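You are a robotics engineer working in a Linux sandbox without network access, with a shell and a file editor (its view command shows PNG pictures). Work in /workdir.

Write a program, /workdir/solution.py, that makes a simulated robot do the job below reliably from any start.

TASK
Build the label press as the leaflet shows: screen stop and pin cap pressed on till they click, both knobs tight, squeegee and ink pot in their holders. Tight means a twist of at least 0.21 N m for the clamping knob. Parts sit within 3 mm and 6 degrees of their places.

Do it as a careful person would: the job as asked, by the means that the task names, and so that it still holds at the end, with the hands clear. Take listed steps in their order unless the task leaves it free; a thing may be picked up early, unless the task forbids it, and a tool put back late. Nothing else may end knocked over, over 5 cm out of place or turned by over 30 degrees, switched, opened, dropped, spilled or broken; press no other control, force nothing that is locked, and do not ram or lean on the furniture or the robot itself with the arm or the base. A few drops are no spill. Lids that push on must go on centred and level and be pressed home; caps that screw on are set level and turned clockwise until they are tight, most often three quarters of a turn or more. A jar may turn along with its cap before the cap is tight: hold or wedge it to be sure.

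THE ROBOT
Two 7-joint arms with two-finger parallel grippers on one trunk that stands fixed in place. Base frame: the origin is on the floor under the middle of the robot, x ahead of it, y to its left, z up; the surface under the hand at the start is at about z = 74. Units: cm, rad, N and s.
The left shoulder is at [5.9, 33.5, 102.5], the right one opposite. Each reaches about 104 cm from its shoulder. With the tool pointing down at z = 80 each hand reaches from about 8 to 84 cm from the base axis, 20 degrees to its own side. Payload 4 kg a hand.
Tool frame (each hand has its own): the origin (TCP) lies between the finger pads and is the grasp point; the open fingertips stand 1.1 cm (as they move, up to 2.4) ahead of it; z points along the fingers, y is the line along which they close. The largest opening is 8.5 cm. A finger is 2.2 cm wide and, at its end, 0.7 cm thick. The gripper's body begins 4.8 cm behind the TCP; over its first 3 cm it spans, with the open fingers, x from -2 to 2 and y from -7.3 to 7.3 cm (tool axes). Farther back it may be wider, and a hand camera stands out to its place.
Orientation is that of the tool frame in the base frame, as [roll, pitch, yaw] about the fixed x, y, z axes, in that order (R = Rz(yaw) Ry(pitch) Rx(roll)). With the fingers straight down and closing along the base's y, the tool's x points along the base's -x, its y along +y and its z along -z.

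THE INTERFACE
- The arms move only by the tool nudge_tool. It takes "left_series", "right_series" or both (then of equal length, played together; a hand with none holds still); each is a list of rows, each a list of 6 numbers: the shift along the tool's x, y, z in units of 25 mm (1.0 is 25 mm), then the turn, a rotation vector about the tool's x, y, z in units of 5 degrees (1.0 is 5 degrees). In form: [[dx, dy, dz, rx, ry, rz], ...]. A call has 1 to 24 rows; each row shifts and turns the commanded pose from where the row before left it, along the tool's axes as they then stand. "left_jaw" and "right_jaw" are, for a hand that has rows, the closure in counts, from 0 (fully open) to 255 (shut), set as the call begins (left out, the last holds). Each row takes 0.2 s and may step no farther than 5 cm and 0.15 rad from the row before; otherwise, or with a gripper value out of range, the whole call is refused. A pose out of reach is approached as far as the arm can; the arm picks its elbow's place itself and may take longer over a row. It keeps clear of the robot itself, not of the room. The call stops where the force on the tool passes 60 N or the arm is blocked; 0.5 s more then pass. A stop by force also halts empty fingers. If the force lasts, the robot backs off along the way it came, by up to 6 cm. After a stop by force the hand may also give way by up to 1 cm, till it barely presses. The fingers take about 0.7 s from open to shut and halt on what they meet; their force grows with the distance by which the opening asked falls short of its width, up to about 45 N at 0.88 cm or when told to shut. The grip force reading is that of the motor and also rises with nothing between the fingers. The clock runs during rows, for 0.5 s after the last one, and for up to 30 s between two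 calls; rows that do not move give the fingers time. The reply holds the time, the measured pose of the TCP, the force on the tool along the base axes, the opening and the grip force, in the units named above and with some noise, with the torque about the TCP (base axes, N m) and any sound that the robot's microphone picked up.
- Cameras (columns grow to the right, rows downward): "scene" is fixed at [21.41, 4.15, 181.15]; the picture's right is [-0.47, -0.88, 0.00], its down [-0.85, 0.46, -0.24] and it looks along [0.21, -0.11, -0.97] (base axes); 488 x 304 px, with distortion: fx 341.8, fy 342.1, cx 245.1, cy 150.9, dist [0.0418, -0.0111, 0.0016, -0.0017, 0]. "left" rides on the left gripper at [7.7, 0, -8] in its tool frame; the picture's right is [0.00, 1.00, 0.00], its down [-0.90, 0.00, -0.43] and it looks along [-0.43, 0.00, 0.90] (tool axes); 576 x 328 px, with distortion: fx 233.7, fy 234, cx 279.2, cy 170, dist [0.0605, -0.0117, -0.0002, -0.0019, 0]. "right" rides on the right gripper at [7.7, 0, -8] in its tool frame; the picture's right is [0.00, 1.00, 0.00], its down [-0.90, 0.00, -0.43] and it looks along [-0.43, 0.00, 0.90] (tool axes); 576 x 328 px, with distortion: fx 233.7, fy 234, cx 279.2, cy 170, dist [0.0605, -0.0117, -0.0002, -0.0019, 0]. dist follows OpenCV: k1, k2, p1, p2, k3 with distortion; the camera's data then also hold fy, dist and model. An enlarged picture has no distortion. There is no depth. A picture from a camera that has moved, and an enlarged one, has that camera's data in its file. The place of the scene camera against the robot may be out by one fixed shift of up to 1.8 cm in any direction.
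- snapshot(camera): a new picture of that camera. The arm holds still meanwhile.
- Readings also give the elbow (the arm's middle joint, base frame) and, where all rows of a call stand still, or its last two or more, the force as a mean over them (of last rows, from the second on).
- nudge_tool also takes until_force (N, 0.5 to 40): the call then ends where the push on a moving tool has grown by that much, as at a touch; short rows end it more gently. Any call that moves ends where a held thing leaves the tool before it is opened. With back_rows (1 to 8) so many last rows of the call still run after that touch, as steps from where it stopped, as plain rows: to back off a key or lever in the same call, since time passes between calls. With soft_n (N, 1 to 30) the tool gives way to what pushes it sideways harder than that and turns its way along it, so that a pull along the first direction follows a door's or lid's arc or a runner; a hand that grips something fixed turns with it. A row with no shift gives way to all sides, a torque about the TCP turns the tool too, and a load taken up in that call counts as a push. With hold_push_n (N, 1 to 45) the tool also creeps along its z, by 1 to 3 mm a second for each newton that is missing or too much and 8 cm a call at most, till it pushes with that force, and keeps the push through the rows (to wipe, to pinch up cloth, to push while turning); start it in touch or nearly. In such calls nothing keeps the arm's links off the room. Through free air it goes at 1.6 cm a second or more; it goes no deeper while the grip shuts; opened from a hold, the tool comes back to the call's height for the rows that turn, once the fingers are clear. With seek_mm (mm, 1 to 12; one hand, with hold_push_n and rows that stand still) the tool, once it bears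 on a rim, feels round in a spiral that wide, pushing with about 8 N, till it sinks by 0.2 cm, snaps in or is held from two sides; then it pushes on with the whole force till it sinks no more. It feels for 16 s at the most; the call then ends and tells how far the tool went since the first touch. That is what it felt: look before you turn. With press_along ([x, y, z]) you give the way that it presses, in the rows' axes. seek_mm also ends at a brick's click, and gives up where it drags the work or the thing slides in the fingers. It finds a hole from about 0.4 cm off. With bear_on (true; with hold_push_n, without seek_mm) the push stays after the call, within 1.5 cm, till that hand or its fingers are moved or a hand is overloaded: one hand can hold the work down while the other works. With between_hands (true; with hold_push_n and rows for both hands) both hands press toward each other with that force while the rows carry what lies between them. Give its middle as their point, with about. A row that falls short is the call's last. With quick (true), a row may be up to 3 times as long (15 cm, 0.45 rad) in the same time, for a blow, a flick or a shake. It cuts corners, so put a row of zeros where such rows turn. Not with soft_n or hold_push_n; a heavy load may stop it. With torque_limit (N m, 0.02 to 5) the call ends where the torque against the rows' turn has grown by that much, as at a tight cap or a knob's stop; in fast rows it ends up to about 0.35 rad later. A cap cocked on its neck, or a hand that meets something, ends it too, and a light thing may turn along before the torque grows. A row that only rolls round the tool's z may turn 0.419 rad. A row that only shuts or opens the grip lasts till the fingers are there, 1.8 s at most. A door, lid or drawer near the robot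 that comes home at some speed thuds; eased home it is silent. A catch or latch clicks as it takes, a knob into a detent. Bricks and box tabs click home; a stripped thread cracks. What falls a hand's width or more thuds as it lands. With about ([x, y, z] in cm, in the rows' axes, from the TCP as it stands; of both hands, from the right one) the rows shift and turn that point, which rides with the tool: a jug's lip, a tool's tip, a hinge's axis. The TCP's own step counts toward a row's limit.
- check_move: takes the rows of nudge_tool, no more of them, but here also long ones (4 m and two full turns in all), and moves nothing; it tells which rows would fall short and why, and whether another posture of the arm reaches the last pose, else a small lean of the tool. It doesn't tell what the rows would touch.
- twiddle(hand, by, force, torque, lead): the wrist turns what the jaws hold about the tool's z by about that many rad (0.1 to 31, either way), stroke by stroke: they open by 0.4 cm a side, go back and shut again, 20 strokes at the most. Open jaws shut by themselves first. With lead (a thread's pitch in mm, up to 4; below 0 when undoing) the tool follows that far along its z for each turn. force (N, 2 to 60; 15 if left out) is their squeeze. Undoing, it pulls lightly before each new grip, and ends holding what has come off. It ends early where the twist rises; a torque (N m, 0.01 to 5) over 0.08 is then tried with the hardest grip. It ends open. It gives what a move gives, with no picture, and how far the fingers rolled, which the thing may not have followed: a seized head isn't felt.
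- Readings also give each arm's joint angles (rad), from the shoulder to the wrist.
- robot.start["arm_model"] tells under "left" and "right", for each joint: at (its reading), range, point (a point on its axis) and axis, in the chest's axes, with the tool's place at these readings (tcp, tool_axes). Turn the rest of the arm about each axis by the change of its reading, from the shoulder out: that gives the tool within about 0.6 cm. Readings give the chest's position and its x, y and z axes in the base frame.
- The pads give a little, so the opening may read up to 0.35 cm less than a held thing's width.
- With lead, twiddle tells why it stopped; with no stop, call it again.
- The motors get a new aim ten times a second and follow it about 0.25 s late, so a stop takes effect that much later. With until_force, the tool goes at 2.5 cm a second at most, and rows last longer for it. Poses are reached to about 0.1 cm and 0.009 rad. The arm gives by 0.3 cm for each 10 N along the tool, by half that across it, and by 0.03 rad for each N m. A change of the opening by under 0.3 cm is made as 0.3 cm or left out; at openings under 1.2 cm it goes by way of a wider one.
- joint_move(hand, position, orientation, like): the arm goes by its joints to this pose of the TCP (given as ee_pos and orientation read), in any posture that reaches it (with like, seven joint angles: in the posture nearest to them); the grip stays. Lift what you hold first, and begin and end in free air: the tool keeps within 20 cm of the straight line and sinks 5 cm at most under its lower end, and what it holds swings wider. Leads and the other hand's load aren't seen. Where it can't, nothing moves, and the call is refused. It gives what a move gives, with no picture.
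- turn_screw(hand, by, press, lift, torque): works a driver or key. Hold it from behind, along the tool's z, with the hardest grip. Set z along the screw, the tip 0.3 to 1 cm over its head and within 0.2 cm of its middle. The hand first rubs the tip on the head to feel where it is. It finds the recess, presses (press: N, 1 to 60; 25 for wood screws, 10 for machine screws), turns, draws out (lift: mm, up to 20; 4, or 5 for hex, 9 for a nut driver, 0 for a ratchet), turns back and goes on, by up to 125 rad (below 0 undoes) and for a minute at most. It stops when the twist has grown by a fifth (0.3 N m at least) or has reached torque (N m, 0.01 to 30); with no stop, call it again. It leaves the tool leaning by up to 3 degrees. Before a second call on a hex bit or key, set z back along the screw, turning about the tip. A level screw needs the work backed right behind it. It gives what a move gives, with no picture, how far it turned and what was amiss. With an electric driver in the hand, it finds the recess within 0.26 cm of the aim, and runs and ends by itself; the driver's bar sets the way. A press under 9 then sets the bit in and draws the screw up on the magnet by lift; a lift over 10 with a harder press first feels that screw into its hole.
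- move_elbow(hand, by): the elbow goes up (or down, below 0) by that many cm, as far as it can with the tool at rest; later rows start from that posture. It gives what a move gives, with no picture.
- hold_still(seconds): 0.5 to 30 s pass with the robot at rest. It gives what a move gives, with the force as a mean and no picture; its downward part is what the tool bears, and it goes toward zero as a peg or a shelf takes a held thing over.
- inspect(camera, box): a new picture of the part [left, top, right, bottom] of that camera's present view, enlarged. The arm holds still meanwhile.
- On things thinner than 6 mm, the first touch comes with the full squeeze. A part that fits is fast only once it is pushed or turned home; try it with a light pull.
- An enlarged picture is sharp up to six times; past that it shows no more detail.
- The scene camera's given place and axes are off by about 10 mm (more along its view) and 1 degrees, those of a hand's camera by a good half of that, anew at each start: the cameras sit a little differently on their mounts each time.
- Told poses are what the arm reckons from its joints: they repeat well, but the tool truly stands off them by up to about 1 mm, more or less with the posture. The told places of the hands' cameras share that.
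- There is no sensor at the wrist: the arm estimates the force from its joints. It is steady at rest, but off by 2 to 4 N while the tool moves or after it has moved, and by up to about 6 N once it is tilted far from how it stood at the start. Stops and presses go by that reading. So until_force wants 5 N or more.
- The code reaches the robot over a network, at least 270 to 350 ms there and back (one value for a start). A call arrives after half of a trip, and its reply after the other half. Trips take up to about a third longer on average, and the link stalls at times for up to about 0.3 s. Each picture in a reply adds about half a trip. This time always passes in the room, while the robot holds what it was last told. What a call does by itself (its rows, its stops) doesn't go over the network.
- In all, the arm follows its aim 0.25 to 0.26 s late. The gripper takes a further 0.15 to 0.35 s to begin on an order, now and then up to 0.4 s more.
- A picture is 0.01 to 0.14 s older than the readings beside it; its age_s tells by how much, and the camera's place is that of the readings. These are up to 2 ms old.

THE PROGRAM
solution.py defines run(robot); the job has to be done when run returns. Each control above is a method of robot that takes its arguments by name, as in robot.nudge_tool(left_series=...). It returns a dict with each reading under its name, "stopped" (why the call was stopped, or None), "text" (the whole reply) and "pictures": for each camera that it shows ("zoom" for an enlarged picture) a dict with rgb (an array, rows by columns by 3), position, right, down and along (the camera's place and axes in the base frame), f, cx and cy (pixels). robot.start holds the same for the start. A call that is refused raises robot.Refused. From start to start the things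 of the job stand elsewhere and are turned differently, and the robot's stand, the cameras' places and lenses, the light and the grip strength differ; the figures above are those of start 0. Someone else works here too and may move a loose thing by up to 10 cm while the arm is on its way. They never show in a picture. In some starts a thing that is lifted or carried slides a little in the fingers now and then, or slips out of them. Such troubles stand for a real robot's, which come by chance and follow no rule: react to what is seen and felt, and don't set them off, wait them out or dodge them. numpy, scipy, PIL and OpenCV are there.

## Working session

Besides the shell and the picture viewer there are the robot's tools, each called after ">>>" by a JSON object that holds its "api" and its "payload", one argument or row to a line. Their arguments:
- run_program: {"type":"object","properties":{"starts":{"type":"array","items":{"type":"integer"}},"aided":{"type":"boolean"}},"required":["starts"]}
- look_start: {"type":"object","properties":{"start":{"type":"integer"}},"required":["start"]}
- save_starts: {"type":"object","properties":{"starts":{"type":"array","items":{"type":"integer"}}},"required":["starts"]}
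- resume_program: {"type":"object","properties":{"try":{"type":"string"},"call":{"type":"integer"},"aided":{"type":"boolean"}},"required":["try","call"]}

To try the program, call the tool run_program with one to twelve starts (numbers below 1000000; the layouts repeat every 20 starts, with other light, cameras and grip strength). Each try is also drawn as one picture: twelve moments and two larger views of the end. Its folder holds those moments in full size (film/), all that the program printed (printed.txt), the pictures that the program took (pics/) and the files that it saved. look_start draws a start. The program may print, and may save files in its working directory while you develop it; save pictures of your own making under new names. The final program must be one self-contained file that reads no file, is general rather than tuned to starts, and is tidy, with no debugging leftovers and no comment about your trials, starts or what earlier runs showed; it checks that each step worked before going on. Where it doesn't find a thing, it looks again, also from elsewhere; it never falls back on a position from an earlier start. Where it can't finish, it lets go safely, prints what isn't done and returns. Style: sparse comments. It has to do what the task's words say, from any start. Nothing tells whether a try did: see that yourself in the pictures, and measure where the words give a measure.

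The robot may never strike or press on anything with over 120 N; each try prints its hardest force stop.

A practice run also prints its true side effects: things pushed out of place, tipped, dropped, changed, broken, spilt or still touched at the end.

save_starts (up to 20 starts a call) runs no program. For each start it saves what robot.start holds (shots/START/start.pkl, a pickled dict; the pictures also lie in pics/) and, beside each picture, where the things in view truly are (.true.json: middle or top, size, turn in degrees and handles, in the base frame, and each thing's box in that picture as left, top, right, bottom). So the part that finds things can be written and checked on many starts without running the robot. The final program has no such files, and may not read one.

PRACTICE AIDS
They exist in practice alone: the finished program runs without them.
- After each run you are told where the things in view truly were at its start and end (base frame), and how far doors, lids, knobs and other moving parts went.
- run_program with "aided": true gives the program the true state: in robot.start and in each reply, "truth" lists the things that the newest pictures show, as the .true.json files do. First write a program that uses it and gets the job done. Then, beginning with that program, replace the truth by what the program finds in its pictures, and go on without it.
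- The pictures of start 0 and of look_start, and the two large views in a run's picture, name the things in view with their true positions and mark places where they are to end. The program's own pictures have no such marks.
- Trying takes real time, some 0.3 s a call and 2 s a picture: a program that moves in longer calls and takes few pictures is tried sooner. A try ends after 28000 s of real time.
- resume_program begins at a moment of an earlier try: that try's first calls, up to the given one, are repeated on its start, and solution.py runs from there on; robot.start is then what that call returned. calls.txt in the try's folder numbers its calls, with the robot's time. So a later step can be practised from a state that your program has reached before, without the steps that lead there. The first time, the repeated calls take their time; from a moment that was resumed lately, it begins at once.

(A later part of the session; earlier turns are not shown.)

```bash
cd /workdir && cat src/g_move.py src/e_plan.py
```

```text
# ---------------------------------------------------------------- taking things and setting them down

IN_HAND = np.array([0.12, 0.05, 0.08, 0.012, 0.03, 0.012])


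class Handler(Scene):
    def relook(self, hand, thing, wary):
        """Refits a loose thing from close by, and tells whether it is still there. A wary look wants to see its ends, too."""
        view, shape = hand.picture(thing.corners, 2.0), thing.shape
        others = self.near(thing.mid, 10, [thing])
        canvas = Canvas(view, thing.mid, 7, top=self.top)
        level = (thing.kind.alike[:, :3, :3] @ thing.kind.rests[0][2, :3] @ thing.T[2, :3]).max() > 0.999
        prior = FLAT if level or thing.cradled else LYING
        turns = span(1, 1) * np.clip(0.3 / shape.radius, 0.02, 0.1)
        reach = span(3.6, 0.15)
        around = np.array([frame(thing.mid + (x, y, 0), rot(Z * a)) for x, y, a in itertools.product(reach, reach, turns)])
        starts = (thing.T, snap(shape, thing.T, view, 0.8, turns=turns, density=9, others=others, level=True),
                  best_of(shape, around @ shifted(thing.T, -thing.mid), thing.T, [view], others, 8))
        fits = [refine(shape, T, [view], prior, others=others) for T in starts]
        colours = [canvas.judge(shape, fit.T, others)[0] for fit in fits]
        k = np.argmax([fit.support + fit.weakest + colour - far for fit, colour, far in zip(fits, colours, (0, 0, 0.25))])
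        fit, colour = fits[k], colours[k]
        note("relook", thing.name, gap(thing.T, fit.T).round(2), round(fit.support, 2), round(colour, 2), round(fit.weakest, 2))  #dev
        if (fit.support < (0.2 if colour < 0.85 else 0.06) or fit.support + 0.5 * colour < 0.42
                or (wary and fit.weakest < min(0.3, 0.5 * fit.support))):
            return False
        thing.T = mouth_first(fit.T, view) if thing.kind is CAP else fit.T
        return True

    def pick(self, plan, wary):
        planner, hand, thing = plan.planner, plan.hand, plan.planner.thing
        before = thing.T = thing.T @ plan.turn
        hand.travel(shifted(before @ plan.grasp, Z * HOVER), OPEN, [before @ plan.grasp])
        if not self.relook(hand, thing, wary):
            self.forget(thing)
            self.observe(hand, 24)
            raise Moved(f"the {thing.name} is no longer where it lay")
        tool = thing.T @ plan.grasp
        free = list(itertools.takewhile(lambda s: all(planner.room(shifted(tool, Z * h), plan.width + s, 0.04) for h in (0, 1.5, 3.5)),
                                        (planner.play, 1.6, 2.4, 3.2, 4.0)))
        if not free or norm(gap(before, thing.T)[3:]) > 0.3:
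            raise Moved(f"the {thing.name} lies otherwise than was thought")
        jaw = plan.width + max(planner.play, 0.6 * free[-1])
        hand.check(hand.line(shifted(tool, Z * (thing.corners[:, 2].max() + 4 - tool[2, 3])), jaw=jaw, rest=2))
        reply = hand.line(tool, until_force=9)
        if reply["stopped"] or not hand.at(tool, 0.35):
            hand.line(shifted(hand.T, Z * HOVER))
            raise Trouble(f"the fingers met something on their way to the {thing.name}")
        hand.set_jaw(0)
        if not -0.65 < hand.opening - plan.width < 0.35:
            hand.set_jaw(jaw)
            hand.line(shifted(hand.T, Z * HOVER))
            self.forget(thing, True)
            raise Trouble(f"the fingers missed the {thing.name}")
        self.things.remove(thing)
        hand.held, hand.grip, hand.width, thing.cradled = thing, inv(plan.grasp), hand.opening, False
        hand.check(hand.line(shifted(hand.T, Z * 2), step=1))
        hand.check(hand.line(shifted(hand.T, Z * (HOVER - 2)), step=2.5))
        self.regard(hand, [hand.picture(hand.load, 1.0)])

    def regard(self, hand, views):
        """Finds how the held thing sits in the fingers. The hand's own view comes last."""
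        hand.check()
        shape, tool = hand.held.shape, views[-1].tool
        T = tool @ hand.grip
        about = tool @ frame([0, 0, fingertip(hand.width) - 0.8])
        others = self.near(apply(T, shape.mid), 4, [hand.held]) + views[-1].screens * (len(views) > 1)
        step = min(0.05, 0.2 / shape.radius)
        fits = [refine(shape, T, views, IN_HAND, FINE + FINE[-3:], others, about=about)]
        for across, along, turns in ((1.2, 1.05, span(9 * step, step)), (min(shape.radius, 4), 1.5, span(8 * step, 2 * step))):
            slides = np.array(list(itertools.product(span(across, 0.15), span(along, 0.15) + along - 0.6, turns)))
            poses = about @ np.array([frame([x, 0, z], rot(Y * a)) for x, z, a in slides]) @ inv(about) @ T
            slid = best_of(shape, poses, T, views, others, 11, np.minimum(0.05 * np.linalg.norm(slides * (1, 1, 4), axis=1), 0.09))
            fits.append(refine(shape, slid, views, IN_HAND * (1.5, 1, 1.5, 1, 1.5, 1), FINE + FINE[-3:], others, about=about))
        canvas = Canvas(views[-1], about[:3, 3], 8)
        merits = [(fit.support + fit.weakest) / 2 + 0.3 * canvas.judge(shape, fit.T)[0] - 0.1 * min(norm(gap(T, fit.T)[:3]), 1.6)
                  for fit in fits]
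        note("regard", hand.held.name, *[(gap(np.eye(4), inv(about) @ f.T @ inv(T) @ about).round(2), round(f.support, 2), round(m, 2)) for f, m in zip(fits, merits)])  #dev
        best = 1 + int(merits[2] > merits[1] + 0.04)
        # One camera tells little of depth, so a slide counts only where it shows across the view.
        shift = max(np.ptp([view.pixels(apply(fits[k].T, shape.P[::7])) for k in (0, best)], axis=0).max()
                    * norm(view.eye - about[:3, 3]) / view.f for view in views)
        fit = fits[best if merits[best] > merits[0] + 0.04 and shift > 0.12 else 0]
        hand.grip = inv(tool) @ fit.T
        return fit

    def let_go(self, hand, spare, away=Z * HOVER):
        """Opens the fingers and draws them away. The thing is known where it was left."""
        thing, hand.held = hand.held, None
        thing.T = hand.T @ hand.grip
        hand.set_jaw(hand.width + 0.25 + spare)
        self.things.append(thing)
        hand.line(shifted(hand.T, unit(away) * 2), step=1)
        hand.line(shifted(hand.T, away - unit(away) * 2), step=2.5)
        return thing

    def set_down(self, hand, target):
        tool = target @ inv(hand.grip)
        hand.travel(shifted(tool, Z * 3), then=[tool])
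        self.regard(hand, [hand.picture(hand.load, 1.0)])
        tool = target @ inv(hand.grip)
        hand.check(hand.line(shifted(tool, Z * 1.0), step=2))
        hand.push(shifted(tool, -Z * 0.15), 6)
        thing = self.let_go(hand, 0.9)
        thing.T = frame([*thing.T[:2, 3], target[2, 3]], target[:3, :3])

    def choose(self, thing, way, handicaps):
        """The cheapest plan that the robot, too, finds within its reach."""
        bans = dict(self.bans)
        for _ in range(8):
            plan = Planner(self, thing).plan(way, handicaps)
            if plan.cost > 7.5:
                plan = min(plan, Planner(self, thing, True).plan(way, handicaps), key=lambda plan: plan.cost)
            if plan.cost == np.inf:
                self.forget(thing, True)
                raise Trouble(f"no grasp suits the {thing.name}")
            self.make_way(plan.hand)
            if all(plan.hand.can_reach(T @ plan.grasp) for T in (thing.T @ plan.turn, plan.target)):
                break
            note("out of reach")  #dev
            self.shun(plan, 3)
        self.bans = bans
        return plan

    def fetch(self, kind, way, handicaps):
        """Takes a part, regripping it on the table where need be, so that it can go along the way."""
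        wary = True
        for _ in range(8):
            plan = self.choose(self.locate(kind), way, handicaps)
            try:
                self.pick(plan, wary)
                if plan.final:
                    return plan
                self.set_down(plan.hand, plan.target)
                wary = True
            except Moved as trouble:
                print(trouble)
                wary = False
            except Trouble:
                self.shun(plan)
                raise
        raise Trouble(f"the {kind.name} could not be taken")

    def shun(self, plan, weight=1):
        """Makes this hand, and most of all the grasps near this one, less welcome from now on."""
        kind, hand, j = plan.key
        G = grasps_of(kind)[0]
        for k, near in enumerate(np.trace(G[:, :3, :3] @ G[j, :3, :3].T, axis1=1, axis2=2) > 2.85):
            self.bans[kind, hand, k] = self.bans.get((kind, hand, k), 0) + weight * (1.8 if near else 0.3)

    def unload(self, hand):
        """Leaves the hand empty and clear of the work."""
        if hand.held and abs(hand.opening - hand.width) < 0.45:
            hand.line(shifted(hand.T, Z * 4), step=1, until_force=15)
            planner = Planner(self, hand.held)
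            hand.held.T = hand.T @ hand.grip
            for target in planner.refuges(hand)[:3]:
                try:
                    return self.set_down(hand, target)
                except Dropped:
                    break
                except Trouble:
                    continue
            else:
                rise = self.level + 10 - hand.load[:, 2].min()
                poses = [shifted(hand.T, (*(spot - hand.load.mean(0)[:2]), rise)) for spot in self.free_spots(hand.held)]
                self.view_from(hand, poses, np.zeros(len(poses)))
                hand.push(shifted(hand.T, -Z * (hand.load[:, 2].min() - self.level)), 6)
                self.forget(self.let_go(hand, 0.9), True)
        if hand.held:
            self.miss(hand.held.kind, hand.load.mean(0), True)
            hand.held = None


# ---------------------------------------------------------------- choosing a hand and a grasp

HOVER = 7.0


@functools.lru_cache(None)
def grasps_of(kind):
    """Poses of the tool in the part's frame, their widths and costs, and which of them are spares."""
    found, shallow = [], [(*pinch, least - 0.25, least - 0.75) for *pinch, _, least in kind.pinches]
    for spare, pinches in enumerate((kind.pinches, kind.spares + shallow)):
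        for middle, axis, width, most, least in pinches:
            skin = np.vstack(hand_points(round(width + 0.5, 1)))
            pads = [np.array([(x, y, fingertip(width) - 1.25 + z) for x in span(0.9, 0.3) for z in span(1, 0.25)])
                    for y in (width / 2 - 0.35, 0.35 - width / 2)]
            for angle, side, bite in itertools.product(range(0, 360, 15), (1, -1), np.arange(most, least - 0.01, -0.25)):
                z, y = rot(axis * rad(angle)) @ np.roll(axis, 1), side * axis
                G = frame(middle + z * (bite - fingertip(width)), np.c_[np.cross(y, z), y, z])
                holds = not spare or all(kind.shape.distance(apply(G, pad), 0) < 0 for pad in pads)
                if holds and kind.shape.distance(apply(G, skin), 0.05) >= 0.05:
                    found.append((G, width, 0.7 * (most - bite) * (1 + spare) + 0.3 * abs(math.sin(2 * rad(angle))) + spare, bool(spare)))
    return tuple(np.array(column) for column in zip(*found))


@functools.lru_cache(None)
def hand_corners(width):
    return tuple(P[ConvexHull(P).vertices] for P in hand_points(width))


class Plan:
    """The hand takes the thing with the tool at grasp in its frame, and brings it to the target."""

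    def __init__(self, cost, planner, hand, j, turn, target, final):
        self.cost, self.planner, self.hand, self.turn, self.target, self.final = cost, planner, hand, turn, target, final
        self.key, self.grasp, self.width = (planner.kind, hand, j), planner.G[j], planner.widths[j]


class Planner:
    """A keen planner makes do with spare pinches, more slant and less room round the fingers."""

    def __init__(self, job, thing, keen=False):
        self.job, self.thing, self.kind, self.keen = job, thing, thing.kind, keen
        self.G, self.widths, self.costs, self.spare = grasps_of(thing.kind)
        self.slant, self.play, self.margin = (0.6, 0.5, 0.05) if keen else (0.3, 0.9, 0.1)

    def candidates(self, T):
        """The pairs of a like turn and a grasp that come from above and keep off the table, and the tool's poses."""
        tools = T @ self.kind.alike[:, None] @ self.G
        fine = (abs(tools[..., 2, 1]) < self.slant) & (tools[..., 2, 2] < -0.3) & (self.keen | ~self.spare)
        for width in set(self.widths):
            i, j = np.nonzero(fine & (self.widths == width))
            for P, margin in zip(hand_corners(round(width, 1)), (0.1, 0.5)):
                fine[i, j] &= (tools[i, j, 2, :3] @ P.T).min(1, initial=99) + tools[i, j, 2, 3] > self.job.level + margin
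        i, j = np.nonzero(fine)
        return i, j, tools[i, j]

    def strain(self, hand, tools):
        tilt = np.arccos(np.clip(-tools[:, 2, 2], -1, 1))
        return hand.arm.ease(tools)[0] + 0.6 * tilt ** 2 + 4 * abs(tools[:, 2, 1])

    def room(self, tool, width, least):
        fingers, body = hand_points(round(min(width, OPEN), 1))
        return min(self.job.clearance(apply(tool, fingers), least + 0.1, [self.thing]),
                   self.job.clearance(apply(tool, body), least + 0.45, [self.thing]) - 0.35) >= least

    def options(self, hand, way, spare, least):
        """For each grasp its cost along the way, and the like turn of the part that makes it so."""
        i, j, tools = self.candidates(way[-1])
        moves = [T @ inv(way[-1]) for T in way]
        strain = np.max([self.strain(hand, move @ tools) for move in moves], 0)
        cost, turn = np.full(len(self.G), np.inf), np.zeros(len(self.G), int)
        for k in strain.argsort()[:np.isfinite(strain).sum()]:
            if cost[j[k]] == np.inf and all(self.room(move @ tools[k], self.widths[j[k]] + extra, least)
                                            for move, extra in [(moves[-1], 0), *((move, spare) for move in moves[::-1])]):
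                cost[j[k]], turn[j[k]] = strain[k], i[k]
        return cost, turn

    def on_table(self, hand, T):
        return self.options(hand, [shifted(T, Z * h) for h in (HOVER, HOVER / 2, 0)], self.play, self.margin)

    def rough(self, hand, T):
        """The costs of on_table, were nothing in the way."""
        _, j, tools = self.candidates(T)
        cost = np.full(len(self.G), np.inf)
        np.minimum.at(cost, j, self.strain(hand, tools))
        return cost

    def halts(self):
        """Poses on the table in which the thing might be set down and gripped anew."""
        kind, now = self.kind, self.thing.T[2, :3]
        usual = (kind.alike[:, :3, :3] @ kind.rests[0][2, :3] @ now).max() > 0.95
        for spot in self.job.free_spots(self.thing):
            for rest in kind.all_rests[:1 if usual else None]:
                for yaw in np.arange(0, kind.period(rest) - 0.01, rad(20)):
                    yield frame([*spot, self.job.level], rot(Z * yaw)) @ rest

    def refuges(self, hand):
        """The halts at which the hand can set the thing down as it holds it now, easiest first."""
        found = []
        for T in self.halts():
            T = max(T @ self.kind.alike, key=lambda P: P[2, :3] @ hand.grip[2, :3] * -1 - abs(P[2, :3] @ hand.grip[1, :3]))
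            for P in (T, frame(T[:3, 3]) @ spin(Z * math.pi) @ frame(R=T[:3, :3])):
                tool = P @ inv(hand.grip)
                found.append((self.strain(hand, tool[None])[0] + norm(gap(hand.T, tool) * (0.02, 0.02, 0, 0.3, 0.3, 0.3)), P, tool))
        found.sort(key=lambda f: f[0])
        return [P for cost, P, tool in found[:40] if cost < np.inf and self.room(shifted(tool, Z * 0.6), hand.width + 1, 0.0)]

    def plan(self, way, handicaps):
        """The next move toward the end of the way: straight there, or to a halt on the table."""
        hands, bans = self.job.hands, self.job.bans
        own = np.array([[cost + bans.get((self.kind, hand, j), 0) for j, cost in enumerate(self.costs)] for hand in hands])
        pick, pick_turn = map(np.array, zip(*[self.on_table(hand, self.thing.T) for hand in hands]))
        place, place_turn = map(np.array, zip(*[Planner(self.job, self.thing).options(hand, way, 0.7, 0.02) for hand in hands]))
        place += handicaps
        if self.kind is KNOB:
            place[:, self.G[:, 2, 2] > -0.999] = np.inf  # it is turned in the grasp that sets it on
        if place.min() == np.inf:
            raise Blocked(f"the fingers have no room to fit the {self.kind.name}")
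        pick, target, final = pick + own + 2 * self.keen, way[-1], True
        cost = (pick + place).min()
        note("plan", self.kind.name, self.keen, np.isfinite(pick).sum(1), np.isfinite(place).sum(1), (pick + place).min(1).round(2))  #dev
        if cost > 5 and pick.min() < np.inf:
            halt = self.relay(pick, place, own)
            if halt and halt[0] + 2.5 < cost:
                (_, target, place, place_turn), cost, final = halt, halt[0] + 2.5, False
        h, j = np.unravel_index((pick + place).argmin(), pick.shape)
        return Plan(cost, self, hands[h], j, self.kind.alike[pick_turn[h, j]], target @ self.kind.alike[place_turn[h, j]], final)

    def relay(self, pick, place, own):
        """The best first halt on a way over up to three: its cost, its pose, and the costs and turns of the grasps there."""
        halts, hands = list(self.halts()), self.job.hands
        if not halts:
            return None
        M, checked = np.array([[self.rough(hand, T) for hand in hands] for T in halts]), {}
        for attempt in range(26):
            onward = place
            for _ in range(3):
                rest = (M + own + onward).min((1, 2))
                onward = np.minimum(place, (M + rest[:, None, None] + 2.5).min(0))
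            total = (pick + M).min((1, 2)) + rest
            k = total.argmin() if attempt < 25 else min(checked, key=total.__getitem__)
            if total[k] == np.inf:
                return None
            if k in checked:
                note("relay", total[k].round(2), halts[k][:3, 3].round(1), halts[k][2, :3].round(2))  #dev
                return total[k], halts[k], M[k], checked[k]
            M[k], checked[k] = map(np.array, zip(*[self.on_table(hand, halts[k]) for hand in hands]))
```

```bash
cd /workdir && cat src/d_hand.py
```

```text
# ---------------------------------------------------------------- the arms

OPEN = 8.5
ALOFT = TABLE + 27


class Trouble(Exception):
    """A step went wrong in a way that a fresh look and a new try may mend."""


class Dropped(Trouble):
    pass


class Moved(Trouble):
    pass


class Shifted(Trouble):
    pass


class Blocked(Trouble):
    pass


class Lost(Trouble):
    pass


def fingertip(width):
    """How far the fingertips stand ahead of the TCP at this opening."""
    return math.sqrt(5.7 ** 2 - (width / 2 - 0.55) ** 2) - 3.25


def finger_outlines(width):
    y, z = width / 2, fingertip(width)
    pad = np.array([[y, z - 4], [y + 1.3, z - 4], [y + 1.3, z - 0.9], [y + 0.7, z], [y, z]])
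    links = np.array([[0.6, -9], [7, -9], [max(7, y + 3.1), -6.5], [y + 3.1, z - 4.1], [y + 1.3, z - 3.6], [y, z - 3.8], [0.6, -7]])
    return (pad, 1.1), (links, 1.85)


@functools.lru_cache(None)
def finger_shape(width):
    s = Shape()
    for (outline, half), side in itertools.product(finger_outlines(width), (1, -1)):
        s.prism(outline * (side, 1), -half, half, ALONG_X, top=0, foot=0, side=0)
    return s.done()


def box_points(low, high, pitch):
    grid = np.meshgrid(*[np.linspace(a, b, math.ceil((b - a) / pitch) + 1) for a, b in zip(low, high)])
    P = np.stack(grid, -1).reshape(-1, 3)
    return P[(np.isclose(P, low) | np.isclose(P, high)).any(1)]


@functools.lru_cache(None)
def hand_points(width):
    """Points on the skin of the fingers, and of the rest of the hand up to the wrist."""
    groups = []
    for (outline, half), pitch in zip(finger_outlines(width), (0.55, 1.2)):
        ring = np.vstack([np.linspace(a, b, math.ceil(norm(b - a) / pitch), endpoint=False)
                          for a, b in zip(outline, np.roll(outline, -1, 0))])
        groups.append(np.array([(x, side * y, z) for x in np.linspace(-half, half, 4) for y, z in ring for side in (1, -1)]))
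    body = [groups[1], box_points((-1.8, -2.4, -6), (1.8, 2.4, -4.8), 1.2), box_points((-5.8, -2.5, -11.6), (-3, 2.5, -8), 1.8),
            box_points((6.4, -2.3, -11.5), (10, 2.3, -7.8), 1.8), box_points((4, -4.6, -17), (7.8, 4.6, -14), 3)]
    body += [np.c_[circle(3.9 if z > -13 else 4.9, 12), np.full(12, z)] for z in np.arange(-10, -37, -3.0)]
    return groups[0], np.vstack(body)


class Arm:
    """The arm's reach, from the joint model taken as a shoulder, an elbow and a wrist."""

    SWIVELS = np.radians([0, -15, 15, -30, 30])

    def __init__(self, model, chest):
        self.limits = np.array(model["range"])
        points, axes, T = [], [], np.eye(4)
        for point, axis, at in zip(np.array(model["point"]), unit(model["axis"]), model["at"]):
            points.append(apply(T, point))
            axes.append(T[:3, :3] @ axis)
            T = T @ frame(point) @ spin(-at * axis) @ frame(-point)
        self.signs = np.sign(np.array(axes)[::2, 2])
        self.home = T[:3, :3] @ np.array(model["tool_axes"]).T
        self.shoulder = np.array(model["point"][1]) + chest
        self.upper, self.fore = points[3][2] - points[1][2], points[5][2] - points[3][2]
        self.tool = apply(T, model["tcp"])[2] - points[5][2]

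    def postures(self, poses):
        """Joint angles for each pose and each swivel of the elbow, and the shoulder's distance from the wrist."""
        d = poses[:, :3, 3] - poses[:, :3, 2] * self.tool - self.shoulder
        stretch = np.linalg.norm(d, axis=1)
        D = np.clip(stretch, 12, self.upper + self.fore - 0.01)[:, None, None]
        d = unit(d)[:, None]
        up = unit(Z - d * d[..., 2:])
        out = np.cos(self.SWIVELS)[:, None] * up + np.sin(self.SWIVELS)[:, None] * np.cross(d, up)
        a = (self.upper ** 2 - self.fore ** 2 + D * D) / (2 * D)
        elbow = a * d + np.sqrt(self.upper ** 2 - a * a) * out
        z1, z2 = unit(elbow), unit(D * d - elbow)
        y = unit(np.cross(z1, z2))
        upper = np.stack([np.cross(y, z1), y, z1], -1)
        wrist = np.stack([np.cross(y, z2), y, z2], -2) @ (poses[:, None, :3, :3] @ self.home.T)

        def ball(M):
            return np.arctan2(M[..., 1, 2], M[..., 0, 2]), np.arccos(np.clip(M[..., 2, 2], -1, 1)), np.arctan2(M[..., 2, 1], -M[..., 2, 0])

        q = np.stack([*ball(upper), np.arccos(np.clip((z1 * z2).sum(-1), -1, 1)), *ball(wrist)], -1)
        q[..., ::2] *= self.signs
        return q, stretch

    def elbow_top(self, T):
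        return self.shoulder[2] + self.upper * math.cos(self.postures(T[None])[0][0, 0, 1])

    def ease(self, poses):
        """A cost for each pose that grows near the joints' ends and is infinite out of reach, and its posture."""
        poses = np.array(poses).reshape(-1, 4, 4)
        q, stretch = self.postures(poses)
        room = np.minimum(q - self.limits[:, 0], self.limits[:, 1] - q)
        cost = (np.clip(0.35 - room, 0, None) ** 2).sum(-1) * 12 + np.abs(self.SWIVELS) * 0.5
        cost += np.clip(0.3 - q[..., 5], 0, None) * 2 + np.clip(np.abs(q[..., 4]) - 1.6, 0, None)
        cost[room.min(-1) < 0.07] = np.inf
        k = cost.argmin(1)
        i = np.arange(len(k))
        far = stretch - (self.upper + self.fore - 5)
        x, y, _ = (poses[:, :3, 3] - poses[:, :3, 2] * self.tool).T
        near_trunk = 9 + 0.35 * np.clip(-y * np.sign(self.shoulder[1]), 0, None) - x
        near_other = 21 - np.hypot(x - self.shoulder[0], y + self.shoulder[1])
        cramp = np.clip(np.maximum(near_trunk, near_other), 0, 12)
        return cost[i, k] + 0.35 * cramp + np.where(far > 4, np.inf, np.clip(far, 0, None) * 0.15), q[i, k]


def swing(A, B, lap=0, step=4.8, turn=0.145):
    """Poses from A to B in steps that a row may take; lap 1 rolls the long way round."""
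    axis = np.cross(A[:3, 2], B[:3, 2])
    tilt = unit(axis) * math.atan2(norm(axis), A[:3, 2] @ B[:3, 2])
    roll = rotvec((rot(tilt) @ A[:3, :3]).T @ B[:3, :3])[2]
    roll -= lap * math.copysign(2 * math.pi, roll)
    shift = B[:3, 3] - A[:3, 3]
    n = max(1, math.ceil(max(norm(shift) / step, math.hypot(norm(tilt), roll) / turn)))
    return [frame(A[:3, 3] + s * shift, rot(s * tilt) @ A[:3, :3] @ rot(s * roll * Z)) for s in np.arange(1, n + 1) / n]


def rows_through(poses):
    steps = [inv(A) @ B for A, B in zip(poses, poses[1:])]
    return [[float(x) for x in np.r_[S[:3, 3] / 2.5, rotvec(S[:3, :3]) / rad(5)].round(5)] for S in steps]


class Hand:
    def __init__(self, job, name):
        self.job, self.robot, self.name = job, job.robot, name
        start = self.robot.start
        self.arm = Arm(start["arm_model"][name], np.array(start["chest position"]))
        self.side = 1 if name == "left" else -1
        self.fix, self.offset, self.bias, self.mounts = np.eye(4), np.eye(4), np.zeros(3), []
        self.held, self.grip, self.width, self.tint = None, None, 0.0, None
        self.parked, self.mean, self.usual = False, self.told, np.zeros(3)
        self.lens = start["pictures"][name]
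        self.first = self.take_in(self.lens)

    def reading(self, what):
        return np.array(self.job.state[f"{self.name}_{what}"], float)

    @property
    def opening(self):
        return float(self.reading("opening"))

    @property
    def told(self):
        return frame(self.reading("ee_pos"), Rotation.from_euler("xyz", self.reading("orientation")).as_matrix())

    @property
    def T(self):
        """The tool's pose, in the terms of the camera's last picture; offset is what the base's look has added."""
        return self.offset @ shifted(self.told, self.bias)

    @property
    def load(self):
        """The held thing's corners."""
        return apply(self.T @ self.grip, self.held.shape.corners)

    @property
    def camera(self):
        return self.T @ self.mount @ self.fix

    def take_in(self, pic):
        view = View(pic, self.fix, self.tint)
        if len(self.mounts) < 12:
            self.mounts.append(inv(self.told) @ view.told)
            mounts = np.array(self.mounts)
            self.mount = frame(mounts[:, :3, 3].mean(0), Rotation.from_matrix(mounts[:, :3, :3]).mean().as_matrix())
        view.mount, view.fingers = self.mount, [finger_shape(round(self.opening, 1))]
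        self.bias = view.tool[:3, 3] - self.told[:3, 3]
        view.told = self.offset @ view.told
        return view

    def picture(self, points=None, margin=1.0):
        """The whole view, or an enlargement round these points."""
        lens = self.lens
        h, w = lens["rgb"].shape[:2]
        if points is not None:
            C = apply(inv(self.camera), np.reshape(points, (-1, 3)))
            C = C[C[:, 2] > 2]
        if points is None or not len(C):
            return self.take_in(self.job.call("snapshot", camera=self.name)["pictures"][self.name])
        xy = C[:, :2] / C[:, 2:]
        r2 = np.minimum((xy * xy).sum(1, keepdims=True), 2.5)
        k1, k2 = lens.get("dist", (0, 0))[:2]
        uv = xy * (1 + k1 * r2 + k2 * r2 * r2) * lens["f"] + (lens["cx"], lens["cy"])
        pad = margin * lens["f"] / C[:, 2].mean()
        low, high = np.clip(uv.min(0) - pad, 0, (w, h)), np.clip(uv.max(0) + pad, 0, (w, h))
        size = np.array([w, h]) * np.clip(((high - low) / (w, h)).max(), 1 / 6, 1)
        low = np.clip((low + high - size) / 2, 0, (w, h) - size)
        box = [int(v) for v in (*low, *(low + size))]
        return self.take_in(self.job.call("inspect", camera=self.name, box=box)["pictures"]["zoom"])

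    def play(self, rows, jaw=None, **options):
        if jaw is not None:
            options[f"{self.name}_jaw"] = int(np.clip(round(255 * (1 - jaw / OPEN)), 0, 255))
        for k in range(0, len(rows), 24):
            reply = self.job.call("nudge_tool", **{f"{self.name}_series": rows[k:k + 24]}, **options)
            self.reckon(rows[k:k + 24])
            if reply["stopped"]:
                break
        return reply

    def reckon(self, rows):
        """Each move ends with an error of its own; mean is the pose about which they scatter."""
        for row in np.array(rows):
            self.mean = self.mean @ frame(row[:3] * 2.5, rot(row[3:] * rad(5)))
        miss = gap(self.mean, self.told)
        self.mean = nudged(self.mean, miss * (0.35 if norm(miss[:3]) < 0.17 and norm(miss[3:]) < 0.012 else 1))

    def line(self, T, step=4.8, jaw=None, rest=0, lap=0, **options):
        A = self.offset @ shifted(self.mean, self.bias)
        return self.play(rows_through([A, *swing(A, T, lap, step)]) + [[0.0] * 6] * rest, jaw, **options)

    def set_jaw(self, width):
        return self.play([[0.0] * 6], width)

    def push(self, T, force, step=0.25):
        """Moves on to T, slowly, till the push has grown by force."""
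        reply = self.line(T, max(step, norm(gap(self.T, T)[:3]) / 22), until_force=force)
        self.check()
        return reply

    def bear(self, way, force, rows=3, **options):
        """Presses along the way with this force."""
        reply = self.play([[0.0] * 6] * rows, hold_push_n=force, press_along=(way @ self.T[:3, :3]).tolist(), **options)
        self.check()
        return reply

    def at(self, T, within=0.6):
        d = gap(self.T, T)
        return norm(d[:3]) < within and norm(d[3:]) < within * 0.05

    def can_follow(self, poses):
        keep = np.unique(np.linspace(0, len(poses) - 1, min(24, len(poses))).round().astype(int))
        rows = rows_through([self.T] + [poses[k] for k in keep])
        return "fall short" not in self.robot.check_move(**{f"{self.name}_series": rows})["text"]

    def can_reach(self, T):
        """Whether the robot has any posture for this pose."""
        text = self.robot.check_move(**{f"{self.name}_series": rows_through([self.T, *swing(self.T, T, step=25, turn=0.5)])})["text"]
        return "fall short" not in text or "another posture" in text

    def roll_room(self, poses):
        """How near the last joint would come to its end along the poses."""
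        q = self.arm.postures(np.array([self.T, *poses]))[0][:, 0]
        wrist = np.unwrap(q[:, 6] + np.cos(np.minimum(q[:, 5], math.pi / 2)) * np.unwrap(q[:, 4]))
        now = self.reading("joint angles")
        end = now[6] + math.cos(min(abs(now[5]), math.pi / 2)) * now[4] + wrist[-1] - wrist[0]
        return self.arm.limits[6, 1] - abs(end)

    def skin(self, T, width, every=2):
        P = np.vstack(hand_points(round(width, 1)))[::every]
        if self.held:
            P = np.r_[P, apply(self.grip, self.held.shape.corners)]
        return apply(T, P)

    def hull(self):
        """A tree of points on the whole arm as it stands."""
        joints = self.arm.shoulder, self.reading("elbow"), self.T[:3, 3] - self.T[:3, 2] * self.arm.tool
        ball = unit(box_points((-1, -1, -1), (1, 1, 1), 0.7)) * 5.2
        links = [P + ball for A, B in zip(joints, joints[1:]) for P in np.linspace(A, B, 14)]
        return cKDTree(np.vstack([self.skin(self.T, self.opening, 1), *links]))

    def routes(self, T, width):
        """Ways to T over everything on the table and round the other arm, simplest first."""
        A, job = self.T, self.job
        other = job.other(self).hull()

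        def apart(P):
            return other.query(self.skin(P, width), distance_upper_bound=6)[0].min()

        least = min(4.5, apart(A) - 0.7, apart(T) - 0.7)
        lift = max(TABLE + 9.0 - self.skin(P, width)[:, 2].min() + P[2, 3] for P in (A, *swing(A, T, step=20, turn=0.4)))
        middle = (A[:3, 3] + T[:3, 3]) / 2 - self.arm.shoulder
        detours = [None] + [self.arm.shoulder[:2] + unit(middle[:2]) * r for r in (45, 35)]
        asides = (0,) if job.other(self).parked else (0, 12, 22)
        for extra, aside, via, lap in itertools.product((0, 3, 7, 14), asides, detours, (0, 1)):
            B, C = (shifted(P, Z * max(0, lift + extra - P[2, 3])) for P in (A, T))
            near = [norm(P[:3, 3] - job.other(self).T[:3, 3]) < 45 for P in (A, T)]
            E, F = (shifted(P, Y * self.side * aside * k) for P, k in zip((B, C), near))
            bend = np.zeros(3) if via is None else np.r_[via - (E[:2, 3] + F[:2, 3]) / 2, 0]
            length = norm(F[:3, 3] - E[:3, 3]) + 1e-3
            cruise = swing(E, F, lap, step=4.8 * length / (length + 3.2 * norm(bend)))
            cruise = [shifted(P, bend * math.sin(math.pi * (k + 1) / len(cruise))) for k, P in enumerate(cruise)]
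            if len(cruise) > 70 or self.roll_room(cruise) < -0.35:
                continue
            up, out, back, down = (swing(P, Q) if norm(gap(P, Q)) > 0.05 else [] for P, Q in ((A, B), (B, E), (F, C), (C, T)))
            route = up + out + cruise + back + down
            if (all(job.clearance(self.skin(P, width), 1.2, [self.held]) >= 1.2 for P in (out + cruise + back)[:-1])
                    and all(apart(P) >= least for P in route)):
                yield route

    def travel(self, T, jaw=None, then=(), alone=True):
        """Carries the tool to T, in a posture from which the poses in then can be reached."""
        onward = [P for A, B in zip([T, *then], then) for P in swing(A, B)]
        if alone:
            self.job.make_way(self)
        self.parked, self.offset = False, frame(self.usual)
        # High up the shoulder is near its dead point, and straight moves wind the arm up.
        high = not self.held and self.T[2, 3] > ALOFT - 1
        if high or not self.glide(T, jaw, onward) or (self.wound > 1.8 and not self.held):
            self.reposture(T)
            if not self.glide(T, jaw, onward):
                raise Trouble(f"the {self.name} arm can't get there")
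        if alone and 0.7 < self.wound < 1.5:
            self.lift_elbow(0.7)
        if not self.at(T) or (onward and not self.can_follow(onward)):
            raise Trouble(f"the {self.name} arm can't get there")

    @property
    def wound(self):
        return abs(self.reading("joint angles")[2])

    def lift_elbow(self, share):
        rise = share * (self.arm.elbow_top(self.T) - self.reading("elbow")[2])
        if rise > 0.5:
            self.check(self.job.call("move_elbow", hand=self.name, by=rise))

    def glide(self, T, jaw, onward):
        for route in itertools.islice(self.routes(T, max(self.opening, jaw or 0)), 4):
            if self.can_follow(route + onward):
                self.check(self.play(rows_through([self.T, *route]), jaw))
                if not self.at(T):
                    self.check(self.line(T))
                return True
        return False

    def reposture(self, T):
        """Goes by the joints, elbow up, to somewhere over T."""
        inward = np.r_[self.arm.shoulder[:2] - T[:2, 3], 0]
        aloft = [shifted(T, Z * max(0, ALOFT - T[2, 3]) * k + inward * pull)
                 for k, pull in ((1, 0), (1, 0.12), (0.6, 0), (1, 0.25), (1, -0.3))]
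        choices = [(P, q) for P, cost, q in zip(aloft, *self.arm.ease(aloft))
                   if cost < np.inf and self.job.clearance(self.skin(P, OPEN), 4, [self.held]) >= 4][:2]
        out = self.T[:3, 3] - self.arm.shoulder
        hub = frame([*(self.arm.shoulder[:2] + unit(out[:2]) * 36), ALOFT + 6], self.T[:3, :3])
        for start in (shifted(self.T, Z * max(0, ALOFT - self.T[2, 3])), hub):
            if choices and not self.at(start, 1.5):
                self.check(self.line(start))
            for P, q in choices:
                try:
                    self.check(self.job.call("joint_move", hand=self.name, position=P[:3, 3].tolist(), like=q.tolist(),
                                             orientation=Rotation.from_matrix(P[:3, :3]).as_euler("xyz").tolist()))
                except self.robot.Refused:
                    continue
                return self.reckon([])

    def check(self, reply=None):
        if self.held and self.opening < self.width - 0.45:
            raise Dropped(f"the {self.held.name} slipped out of the fingers")
        if reply and reply["stopped"]:
            raise Trouble(f"the {self.name} arm was stopped: {reply['stopped']}")
        return reply

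    def looking(self, point, distance, azimuth, tilt, roll=0.0):
        """The tool's pose for a view of the point, tilted from straight down toward the azimuth."""
        R = rot(Z * azimuth) @ rot(-Y * tilt) @ np.c_[-Y, -X, -Z] @ rot(Z * roll)
        return frame(point - R[:, 2] * distance, R) @ inv(self.mount)
```

```bash
cd /workdir && cat src/f_scene.py
```

```text
# ---------------------------------------------------------------- knowing the table

SPOTS = {"right": [(54, -20), (54, -55), (30, -58), (30, -20)], "left": [(54, 15), (30, 18)]}
MORE_SPOTS = {"right": [(42, -38), (68, -40), (45, -76), (22, -40), (66, -14)], "left": [(42, 0), (68, 8), (44, 36), (22, 2), (22, 36)]}


class Scene:
    """The robot, and what it knows of the things on the table."""

    def __init__(self, robot):
        self.robot, self.state = robot, dict(robot.start)
        self.hands = self.left, self.right = Hand(self, "left"), Hand(self, "right")
        self.things, self.hints, self.upset, self.bans = [], [], {}, {}
        self.base = self.top = None
        self.level, self.snaps, self.surveyed = TABLE, 0, False

    def call(self, name, **arguments):
        reply = getattr(self.robot, name)(**arguments)
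        self.state.update(reply)
        self.snaps += ("snap" in str(reply.get("heard"))) - ("pop" in str(reply.get("heard")))
        return reply

    def other(self, hand):
        return self.left if hand is self.right else self.right

    def clearance(self, P, limit, skip=()):
        limit = min(limit, P[:, 2].min() - self.level)
        low, high = P.min(0), P.max(0)
        for shape, T in self.bodies(skip):
            mid = apply(T, shape.mid)
            if norm(mid - np.clip(mid, low, high)) < shape.radius + limit:
                limit = shape.distance(apply(inv(T), P), limit)
        return limit

    def bodies(self, skip=()):
        """Every known shape with its pose."""
        lying = [(thing.shape, thing.T) for thing in self.things if thing not in skip]
        return lying + [(hand.held.shape, hand.T @ hand.grip) for hand in self.hands if hand.held and hand.held not in skip]

    def near(self, point, reach, skip=()):
        return [(shape, T) for shape, T in self.bodies(skip) if norm(apply(T, shape.mid) - point) < reach + shape.radius]

    def free_spots(self, thing, most=9):
        size = thing.shape.radius
        room = cv2.distanceTransform(np.uint8(beyond(self.top, GRID) < -1), cv2.DIST_L2, 3)
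        for other in self.things:
            if other is not thing:
                room = np.minimum(room, beyond(ConvexHull(other.corners[:, :2]).equations, GRID))
        reach = [abs(np.linalg.norm(GRID[..., :2] - hand.arm.shoulder[:2], axis=2) - 50) for hand in self.hands]
        strain = 0.15 * np.maximum(*reach) + np.clip(np.minimum(*reach) - 12, 0, None)
        merit = np.where(room > size + 2, np.minimum(room - size, 7) - strain, -99)
        spots = []
        while len(spots) < most and merit.max() > -15:
            spots.append(GRID[np.unravel_index(merit.argmax(), merit.shape)][:2])
            merit[np.linalg.norm(GRID[..., :2] - spots[-1], axis=2) < 11] = -99
        return spots

    def make_way(self, hand):
        self.park(self.other(hand))

    def park(self, hand):
        if not hand.parked:
            hand.travel(frame([34, hand.side * 60, 106], rot(Z * rad(180 + hand.side * 40)) @ DOWN), alone=False)
            if hand.reading("elbow")[0] > 18:
                hand.lift_elbow(0.95)  # out of the other arm's way
            hand.parked = True

    def view_from(self, hand, poses, costs, alone=True, jaw=OPEN, margin=2.0, ahead=None):
        """Goes to the easiest of these poses that works, and from which the tool can move by ahead."""
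        costs = hand.arm.ease(poses)[0] + costs
        other, reach = self.other(hand).hull(), np.zeros(3) if ahead is None else 2 * ahead
        clear = (poses[k] for k in costs.argsort()[:np.isfinite(costs).sum()]
                 if self.clearance(hand.skin(poses[k], jaw), margin, [hand.held]) >= margin
                 and (alone or other.query(hand.skin(shifted(poses[k], reach), jaw), distance_upper_bound=6)[0].min() > 4))
        for T in itertools.islice(clear, 5 if alone else 14):
            try:
                if alone:
                    self.make_way(hand)
                if hand.can_reach(T):
                    hand.travel(T, None if hand.held else jaw, [] if ahead is None else [shifted(T, ahead)], alone)
                    return True
            except Dropped:
                raise
            except Trouble:
                continue
        return False

    def look_at(self, hand, spot, distance, swerve=0.0):
        point = np.array([*spot[:2], self.level])
        out = math.atan2(*(point - hand.arm.shoulder)[1::-1])
        ways = list(itertools.product((swerve, out + swerve), np.radians([0, 10, 20, 30, 40, -10, -20, -30])))
        return self.view_from(hand, [hand.looking(point, distance, *way) for way in ways],
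                              np.array([2 * abs(tilt) + 0.2 * abs(azimuth - swerve) for azimuth, tilt in ways]))

    def look_round(self, point, distance, hand=None):
        """Brings a camera over the point and then to several sides of it, and gives its hand each time."""
        first = hand or self.nearest_hand(point)
        for hand, sides in ((first, ((0, 0), (70, 28), (-70, 28), (0, 38))), (self.other(first), ((0, 0), (0, 35)))):
            out = math.atan2(*(point - hand.arm.shoulder)[1::-1])
            for side, tilt in np.radians(sides):
                ways = list(itertools.product(np.radians([0, -25, 25]), np.radians([0, 10, -10, 20]), (0, 0.6, 1.0)))
                poses = [hand.looking(point, distance, out + side + swerve, tilt + lean, side * roll) for swerve, lean, roll in ways]
                if self.view_from(hand, poses, np.array([abs(swerve) + 2 * abs(lean) + 0.1 * roll for swerve, lean, roll in ways])):
                    yield hand

    def nearest_hand(self, point):
        return min(self.hands, key=lambda hand: norm(point[:2] - hand.arm.shoulder[:2]))

    def survey(self):
        """Finds the base and the leaflet, tunes both cameras on the base, then finds the parts."""
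        views, found = [], None
        for spots in (SPOTS, MORE_SPOTS):
            for hand in (self.left, self.right):
                mine = [hand.picture() for spot in spots[hand.name] if self.look_at(hand, spot, 42)]
                if hand.tint is None:
                    hand.tint = table_tint([hand.first, *mine])
                for view in mine:
                    view.tint = hand.tint
                views += mine
            found = max(filter(None, map(find_base, views)), key=lambda fit: fit.support * fit.count, default=None)
            if found and found.support > 0.3:
                break
        else:
            raise Trouble("the base is not to be seen")
        self.base = Thing(BASE, frame([*found.T[:2, 3], TABLE], rot(Z * heading(found.T))))
        self.chart(views)
        right, left = self.tune(self.right), self.tune(self.left)
        self.base.T = nudged(right, gap(right, left) / 2)
        self.level = self.base.T[2, 3]
        self.right.usual, self.left.usual = gap(right, self.base.T)[:3], gap(left, self.base.T)[:3]
        self.chart(views)
        for hand in (self.left, self.right):
            for spot in SPOTS[hand.name]:
                if self.look_at(hand, spot, 42):
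                    self.observe(hand)
        self.follow_hints()
        self.surveyed = True

    def chart(self, views):
        cells = survey_map(views)
        self.top = ConvexHull(GRID[cv2.erode(np.uint8(cells > 0), np.ones((3, 3))) > 0][:, :2]).equations - (0, 0, 1)
        leaflet = find_leaflet(cells, views)
        self.things = [self.base] + ([] if leaflet is None else [Thing(LEAFLET, leaflet)])

    def tune(self, hand):
        """Learns how the camera sits on the hand, from views of the base from several sides."""
        point = apply(self.base.T, (0, 0, 1))
        out = math.atan2(*(point - hand.arm.shoulder)[1::-1])
        views = []
        for distance, azimuth, tilt, roll in ((32, 0, 10, -80), (24, -75, 26, 0), (30, 0, 50, 0),
                                              (22, 0, 15, 0), (24, 75, 26, 0), (32, 0, 10, 80)):
            leans = [(k, lean) for k in (1, 0.8, 0.6) for lean in (0, 12, 24, -12, -24)]
            poses = [frame(point, rot(rot(Z * out) @ Y * -rad(lean))) @ frame(-point)
                     @ hand.looking(point, distance, out + k * rad(azimuth), rad(tilt), k * rad(roll)) for k, lean in leans]
            if self.view_from(hand, poses, np.array([4 * (1 - k) + abs(lean) / 20 for k, lean in leans])):
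                views.append(hand.picture(self.base.corners, 0.5))
        fit = calibrate(BASE.shape, self.base.T, views) if len(views) > 2 else None
        note("tune", hand.name, len(views), fit and (round(fit.support, 2), gap(self.base.T, fit.T).round(3)), hand.fix[:3, 3].round(2))  #dev
        if fit is None or fit.support < 0.35:
            raise Trouble(f"the {hand.name} camera can't be tuned on the base")
        self.base.T = frame(fit.T[:3, 3], rot(Z * heading(fit.T)))
        return self.base.T

    def move_base(self, T):
        move = T @ inv(self.base.T)
        for thing in self.things:
            if thing.fitted or thing is self.base:
                thing.T = move @ thing.T

    def find_base_again(self):
        was = self.base.T
        for hand in sorted(self.hands, key=lambda hand: norm((was[:3, 3] - hand.arm.shoulder)[:2])):
            for swerve in (0, 0.9):
                if self.look_at(hand, self.base.mid, 44, swerve):
                    view = hand.picture()
                    found = find_base(view, self.fitted())
                    if found and found.support > 0.25:
                        self.move_base(frame([*found.T[:2, 3], self.level], rot(Z * heading(found.T))))
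                        fit = settle(BASE.shape, self.base.T, [hand.picture(self.base.corners, 1)], FLAT, (span(1), span(1), [0]),
                                     self.bodies([self.base]))
                        note("base again", gap(was, fit.T).round(2), round(fit.support, 2))  #dev
                        if fit.support > 0.3:
                            return self.move_base(frame([*fit.T[:2, 3], self.level], rot(Z * heading(fit.T))))
                        self.move_base(was)

    def fitted(self):
        """The shape of the base with all that is on it."""
        shape = Shape()
        for thing in self.things:
            if thing.fitted or thing is self.base:
                shape.add(thing.shape, inv(self.base.T) @ thing.T)
        return Kind("press", shape.done())

    def surplus(self, kind):
        return sum(thing.kind is kind for thing in self.things) - kind.count

    def sought(self):
        """The kinds that an unknown patch may be, and how likely: one that is known may have been moved."""
        kinds = {kind: 1 if self.surplus(kind) < 0 else 0.9 for kind in PARTS if self.surplus(kind) < 0 or self.loose(kind)}
        for kind, like, odds in ((STAND, STAND, 1), (CRADLE, CRADLE, 0.87), (FULL_CRADLE, CRADLE, 1)):
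            if self.surplus(like) < 0:
                kinds[kind] = odds
        return kinds

    def add(self, thing, views):
        if thing.kind is FULL_CRADLE:
            parts = [Thing(CRADLE, thing.T), Thing(PIN, thing.T @ PIN_IN_CRADLE)]
            parts[1].quality, parts[1].cradled = thing.quality, True
        else:
            parts = [thing]
        for view in views if thing.kind is CAP else ():
            thing.T = mouth_first(thing.T, view)
        note("found", thing.name, thing.mid.round(2), round(math.degrees(heading(thing.T))), thing.T[2, :3].round(2), round(thing.quality, 2))  #dev
        self.things += parts
        return parts

    def observe(self, hand, reach=38.0):
        """Forgets things in this view that have gone or are known twice, and looks closely at what is new."""
        view = hand.picture()
        centre = view.on_level((view.w / 2, view.h / 2), self.level)
        canvas = Canvas(view, centre, 8, top=self.top)
        for thing in list(self.things):
            if thing.kind.pinches and not thing.fitted and norm(thing.mid - centre) < reach:
                clear = view.open_to(apply(thing.T, thing.shape.P[::9]), self.near(thing.mid, 12, [thing])).mean()
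                if clear > 0.75 and (canvas.judge(thing.shape, thing.T)[0] < -0.1 or self.surplus(thing.kind) > 0):
                    note("gone", thing.name)  #dev
                    self.forget(thing)
        for shape, T in self.bodies():
            canvas.cover(shape, T, 3)
        rim = cv2.dilate(np.uint8(~Canvas(view, centre, 8).free), np.ones((9, 9)), borderValue=1) > 0
        for blob in canvas.blobs(self.level):
            outline = canvas.footprint(blob, self.level + 1)
            spot = outline.mean(0)
            if norm(spot - centre) > reach or np.ptp(outline, axis=0).max() > 40 or not (blob & canvas.free).any():
                continue
            found = [] if (blob & rim).any() else self.study(hand, outline)
            for thing in found:
                canvas.cover(thing.shape, thing.T, 3)
            if not found:
                self.hints.append(spot)

    def study(self, hand, outline):
        """Names the things within this outline, from an enlarged picture."""
        spot, found = outline.mean(0), []
        view = hand.picture(outline, 2.5)
        canvas = Canvas(view, spot, 7, self.bodies(), self.top)
        area = np.zeros(canvas.free.shape, np.uint8)
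        cv2.fillConvexPoly(area, cv2.convexHull(np.int32(canvas.view.pixels(outline))), 1)
        area = cv2.dilate(area, np.ones((7, 7))) > 0
        for _ in range(3):
            patch = np.any([blob & area for blob in canvas.blobs(self.level, 0.8)] + [area & False], 0)
            thing = canvas.identify(self.sought(), patch, self.level, self.upset, self.near(spot, 10))
            if thing is None or self.clearance(apply(thing.T, thing.shape.P[::3]), 0) < -0.45:
                break
            found += self.add(thing, [view])
            canvas.cover(thing.shape, thing.T, 3)
        return found

    def forget(self, thing, upset=False):
        self.things = [t for t in self.things if t is not thing and not (thing.cradled and t.kind is CRADLE)]
        self.miss(thing.kind, thing.mid, upset)

    def miss(self, kind, spot, upset):
        """Notes where to look for a thing, and whether it may have toppled."""
        self.hints.append(spot)
        if upset or kind in self.upset:
            self.upset[kind] = spot

    def loose(self, kind):
        return sorted((t for t in self.things if t.kind is kind and not t.fitted), key=lambda t: -t.quality)

    def follow_hints(self, kind=None):
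        """Looks at the places where something unknown showed, till the kind is found."""
        seen = []
        while self.hints and len(seen) < 8 and not (kind and self.loose(kind)):
            spot = self.hints.pop()
            explained = not kind and self.clearance(np.array([[*spot[:2], self.level + 1.2]]), 1.1) < 1.1
            if not explained and all(norm((spot - other)[:2]) > 6 for other in seen):
                seen.append(spot)
                hand = self.nearest_hand(spot)
                note("hint", spot.round(1))  #dev
                if self.look_at(hand, spot, 34):
                    self.observe(hand, 24)

    def pin_down(self, kind, point, guesses=()):
        """The thing at this point, in whatever way it lies, from close views on several sides; or None."""
        box = point + box_points((-1, -1, -1), (1, 1, 1), 2) * kind.shape.radius
        views = [hand.picture(box) for hand in itertools.islice(self.look_round(point, 20 + kind.shape.radius), 4)]
        thing = Hunt(kind, views, point, self.near(point, 25), self.level).thing(point, guesses) if len(views) > 1 else None
        rests = thing and self.in_bounds(thing.mid) and abs(self.clearance(apply(thing.T, kind.shape.P), 1)) < 0.7
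        return self.add(thing, views)[0] if rests else None

    def in_bounds(self, point):
        """Whether the point lies over the table or over the robot's stand."""
        return beyond(self.top, point) < 1 or (point[0] < 22 and abs(point[1]) < 45)

    def hunt(self, kind, spot, reach):
        """Looks for a thing that may lean, or lie on the press or on the robot's stand."""
        spot = np.array([*spot[:2], self.level + 2])
        for double in [t for t in self.things if not t.fitted and self.surplus(t.kind) > 0 and norm(t.mid - spot) < reach]:
            self.forget(double)
        views = [hand.picture() for hand in itertools.islice(self.look_round(spot, 35), 3)]
        places = Hunt(kind, views, spot, self.bodies(), self.level).places(spot, reach) if len(views) > 1 else ()
        for point in itertools.islice(filter(self.in_bounds, places), 4):
            if self.pin_down(kind, point):
                return

    def searches(self, kind):
        """Looks in ever more places, and pauses after each."""
        yield self.follow_hints(kind)
        for cradle in self.loose(CRADLE) if kind is PIN else ():
            self.forget(cradle)
            yield self.follow_hints(kind)
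        if kind in self.upset:
            yield self.hunt(kind, self.upset[kind], 24)
        for spots, distance, swerve in ((SPOTS, 42, 0), (MORE_SPOTS, 36, 0), (SPOTS, 36, 0.9), (MORE_SPOTS, 36, -0.9)):
            for hand in self.hands:
                for spot in spots[hand.name]:
                    if self.look_at(hand, spot, distance, swerve):
                        yield self.observe(hand)
            yield self.follow_hints(kind)
            self.upset.setdefault(kind, self.base.mid)
        for spot in (self.base.mid, *SPOTS["left"], *SPOTS["right"], (20, 0)):
            yield self.hunt(kind, spot, 22)

    def locate(self, kind):
        """A loose thing of this kind. Looks for one if none is known."""
        unproven = []
        for _ in itertools.chain([None], self.searches(kind)):
            for thing in self.loose(kind):
                if not thing.doubtful:
                    return thing
                self.things.remove(thing)
                if sum(norm(thing.mid - other.mid) < 6 for other in unproven) < 2 and self.pin_down(kind, thing.mid, [thing.T]):
                    return self.things[-1]
                unproven.append(thing)
        if not unproven:
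            raise Lost(f"the {kind.name} is not to be found")
        thing = max(unproven, key=lambda thing: thing.quality)
        thing.doubtful = False
        self.things.append(thing)
        return thing
```

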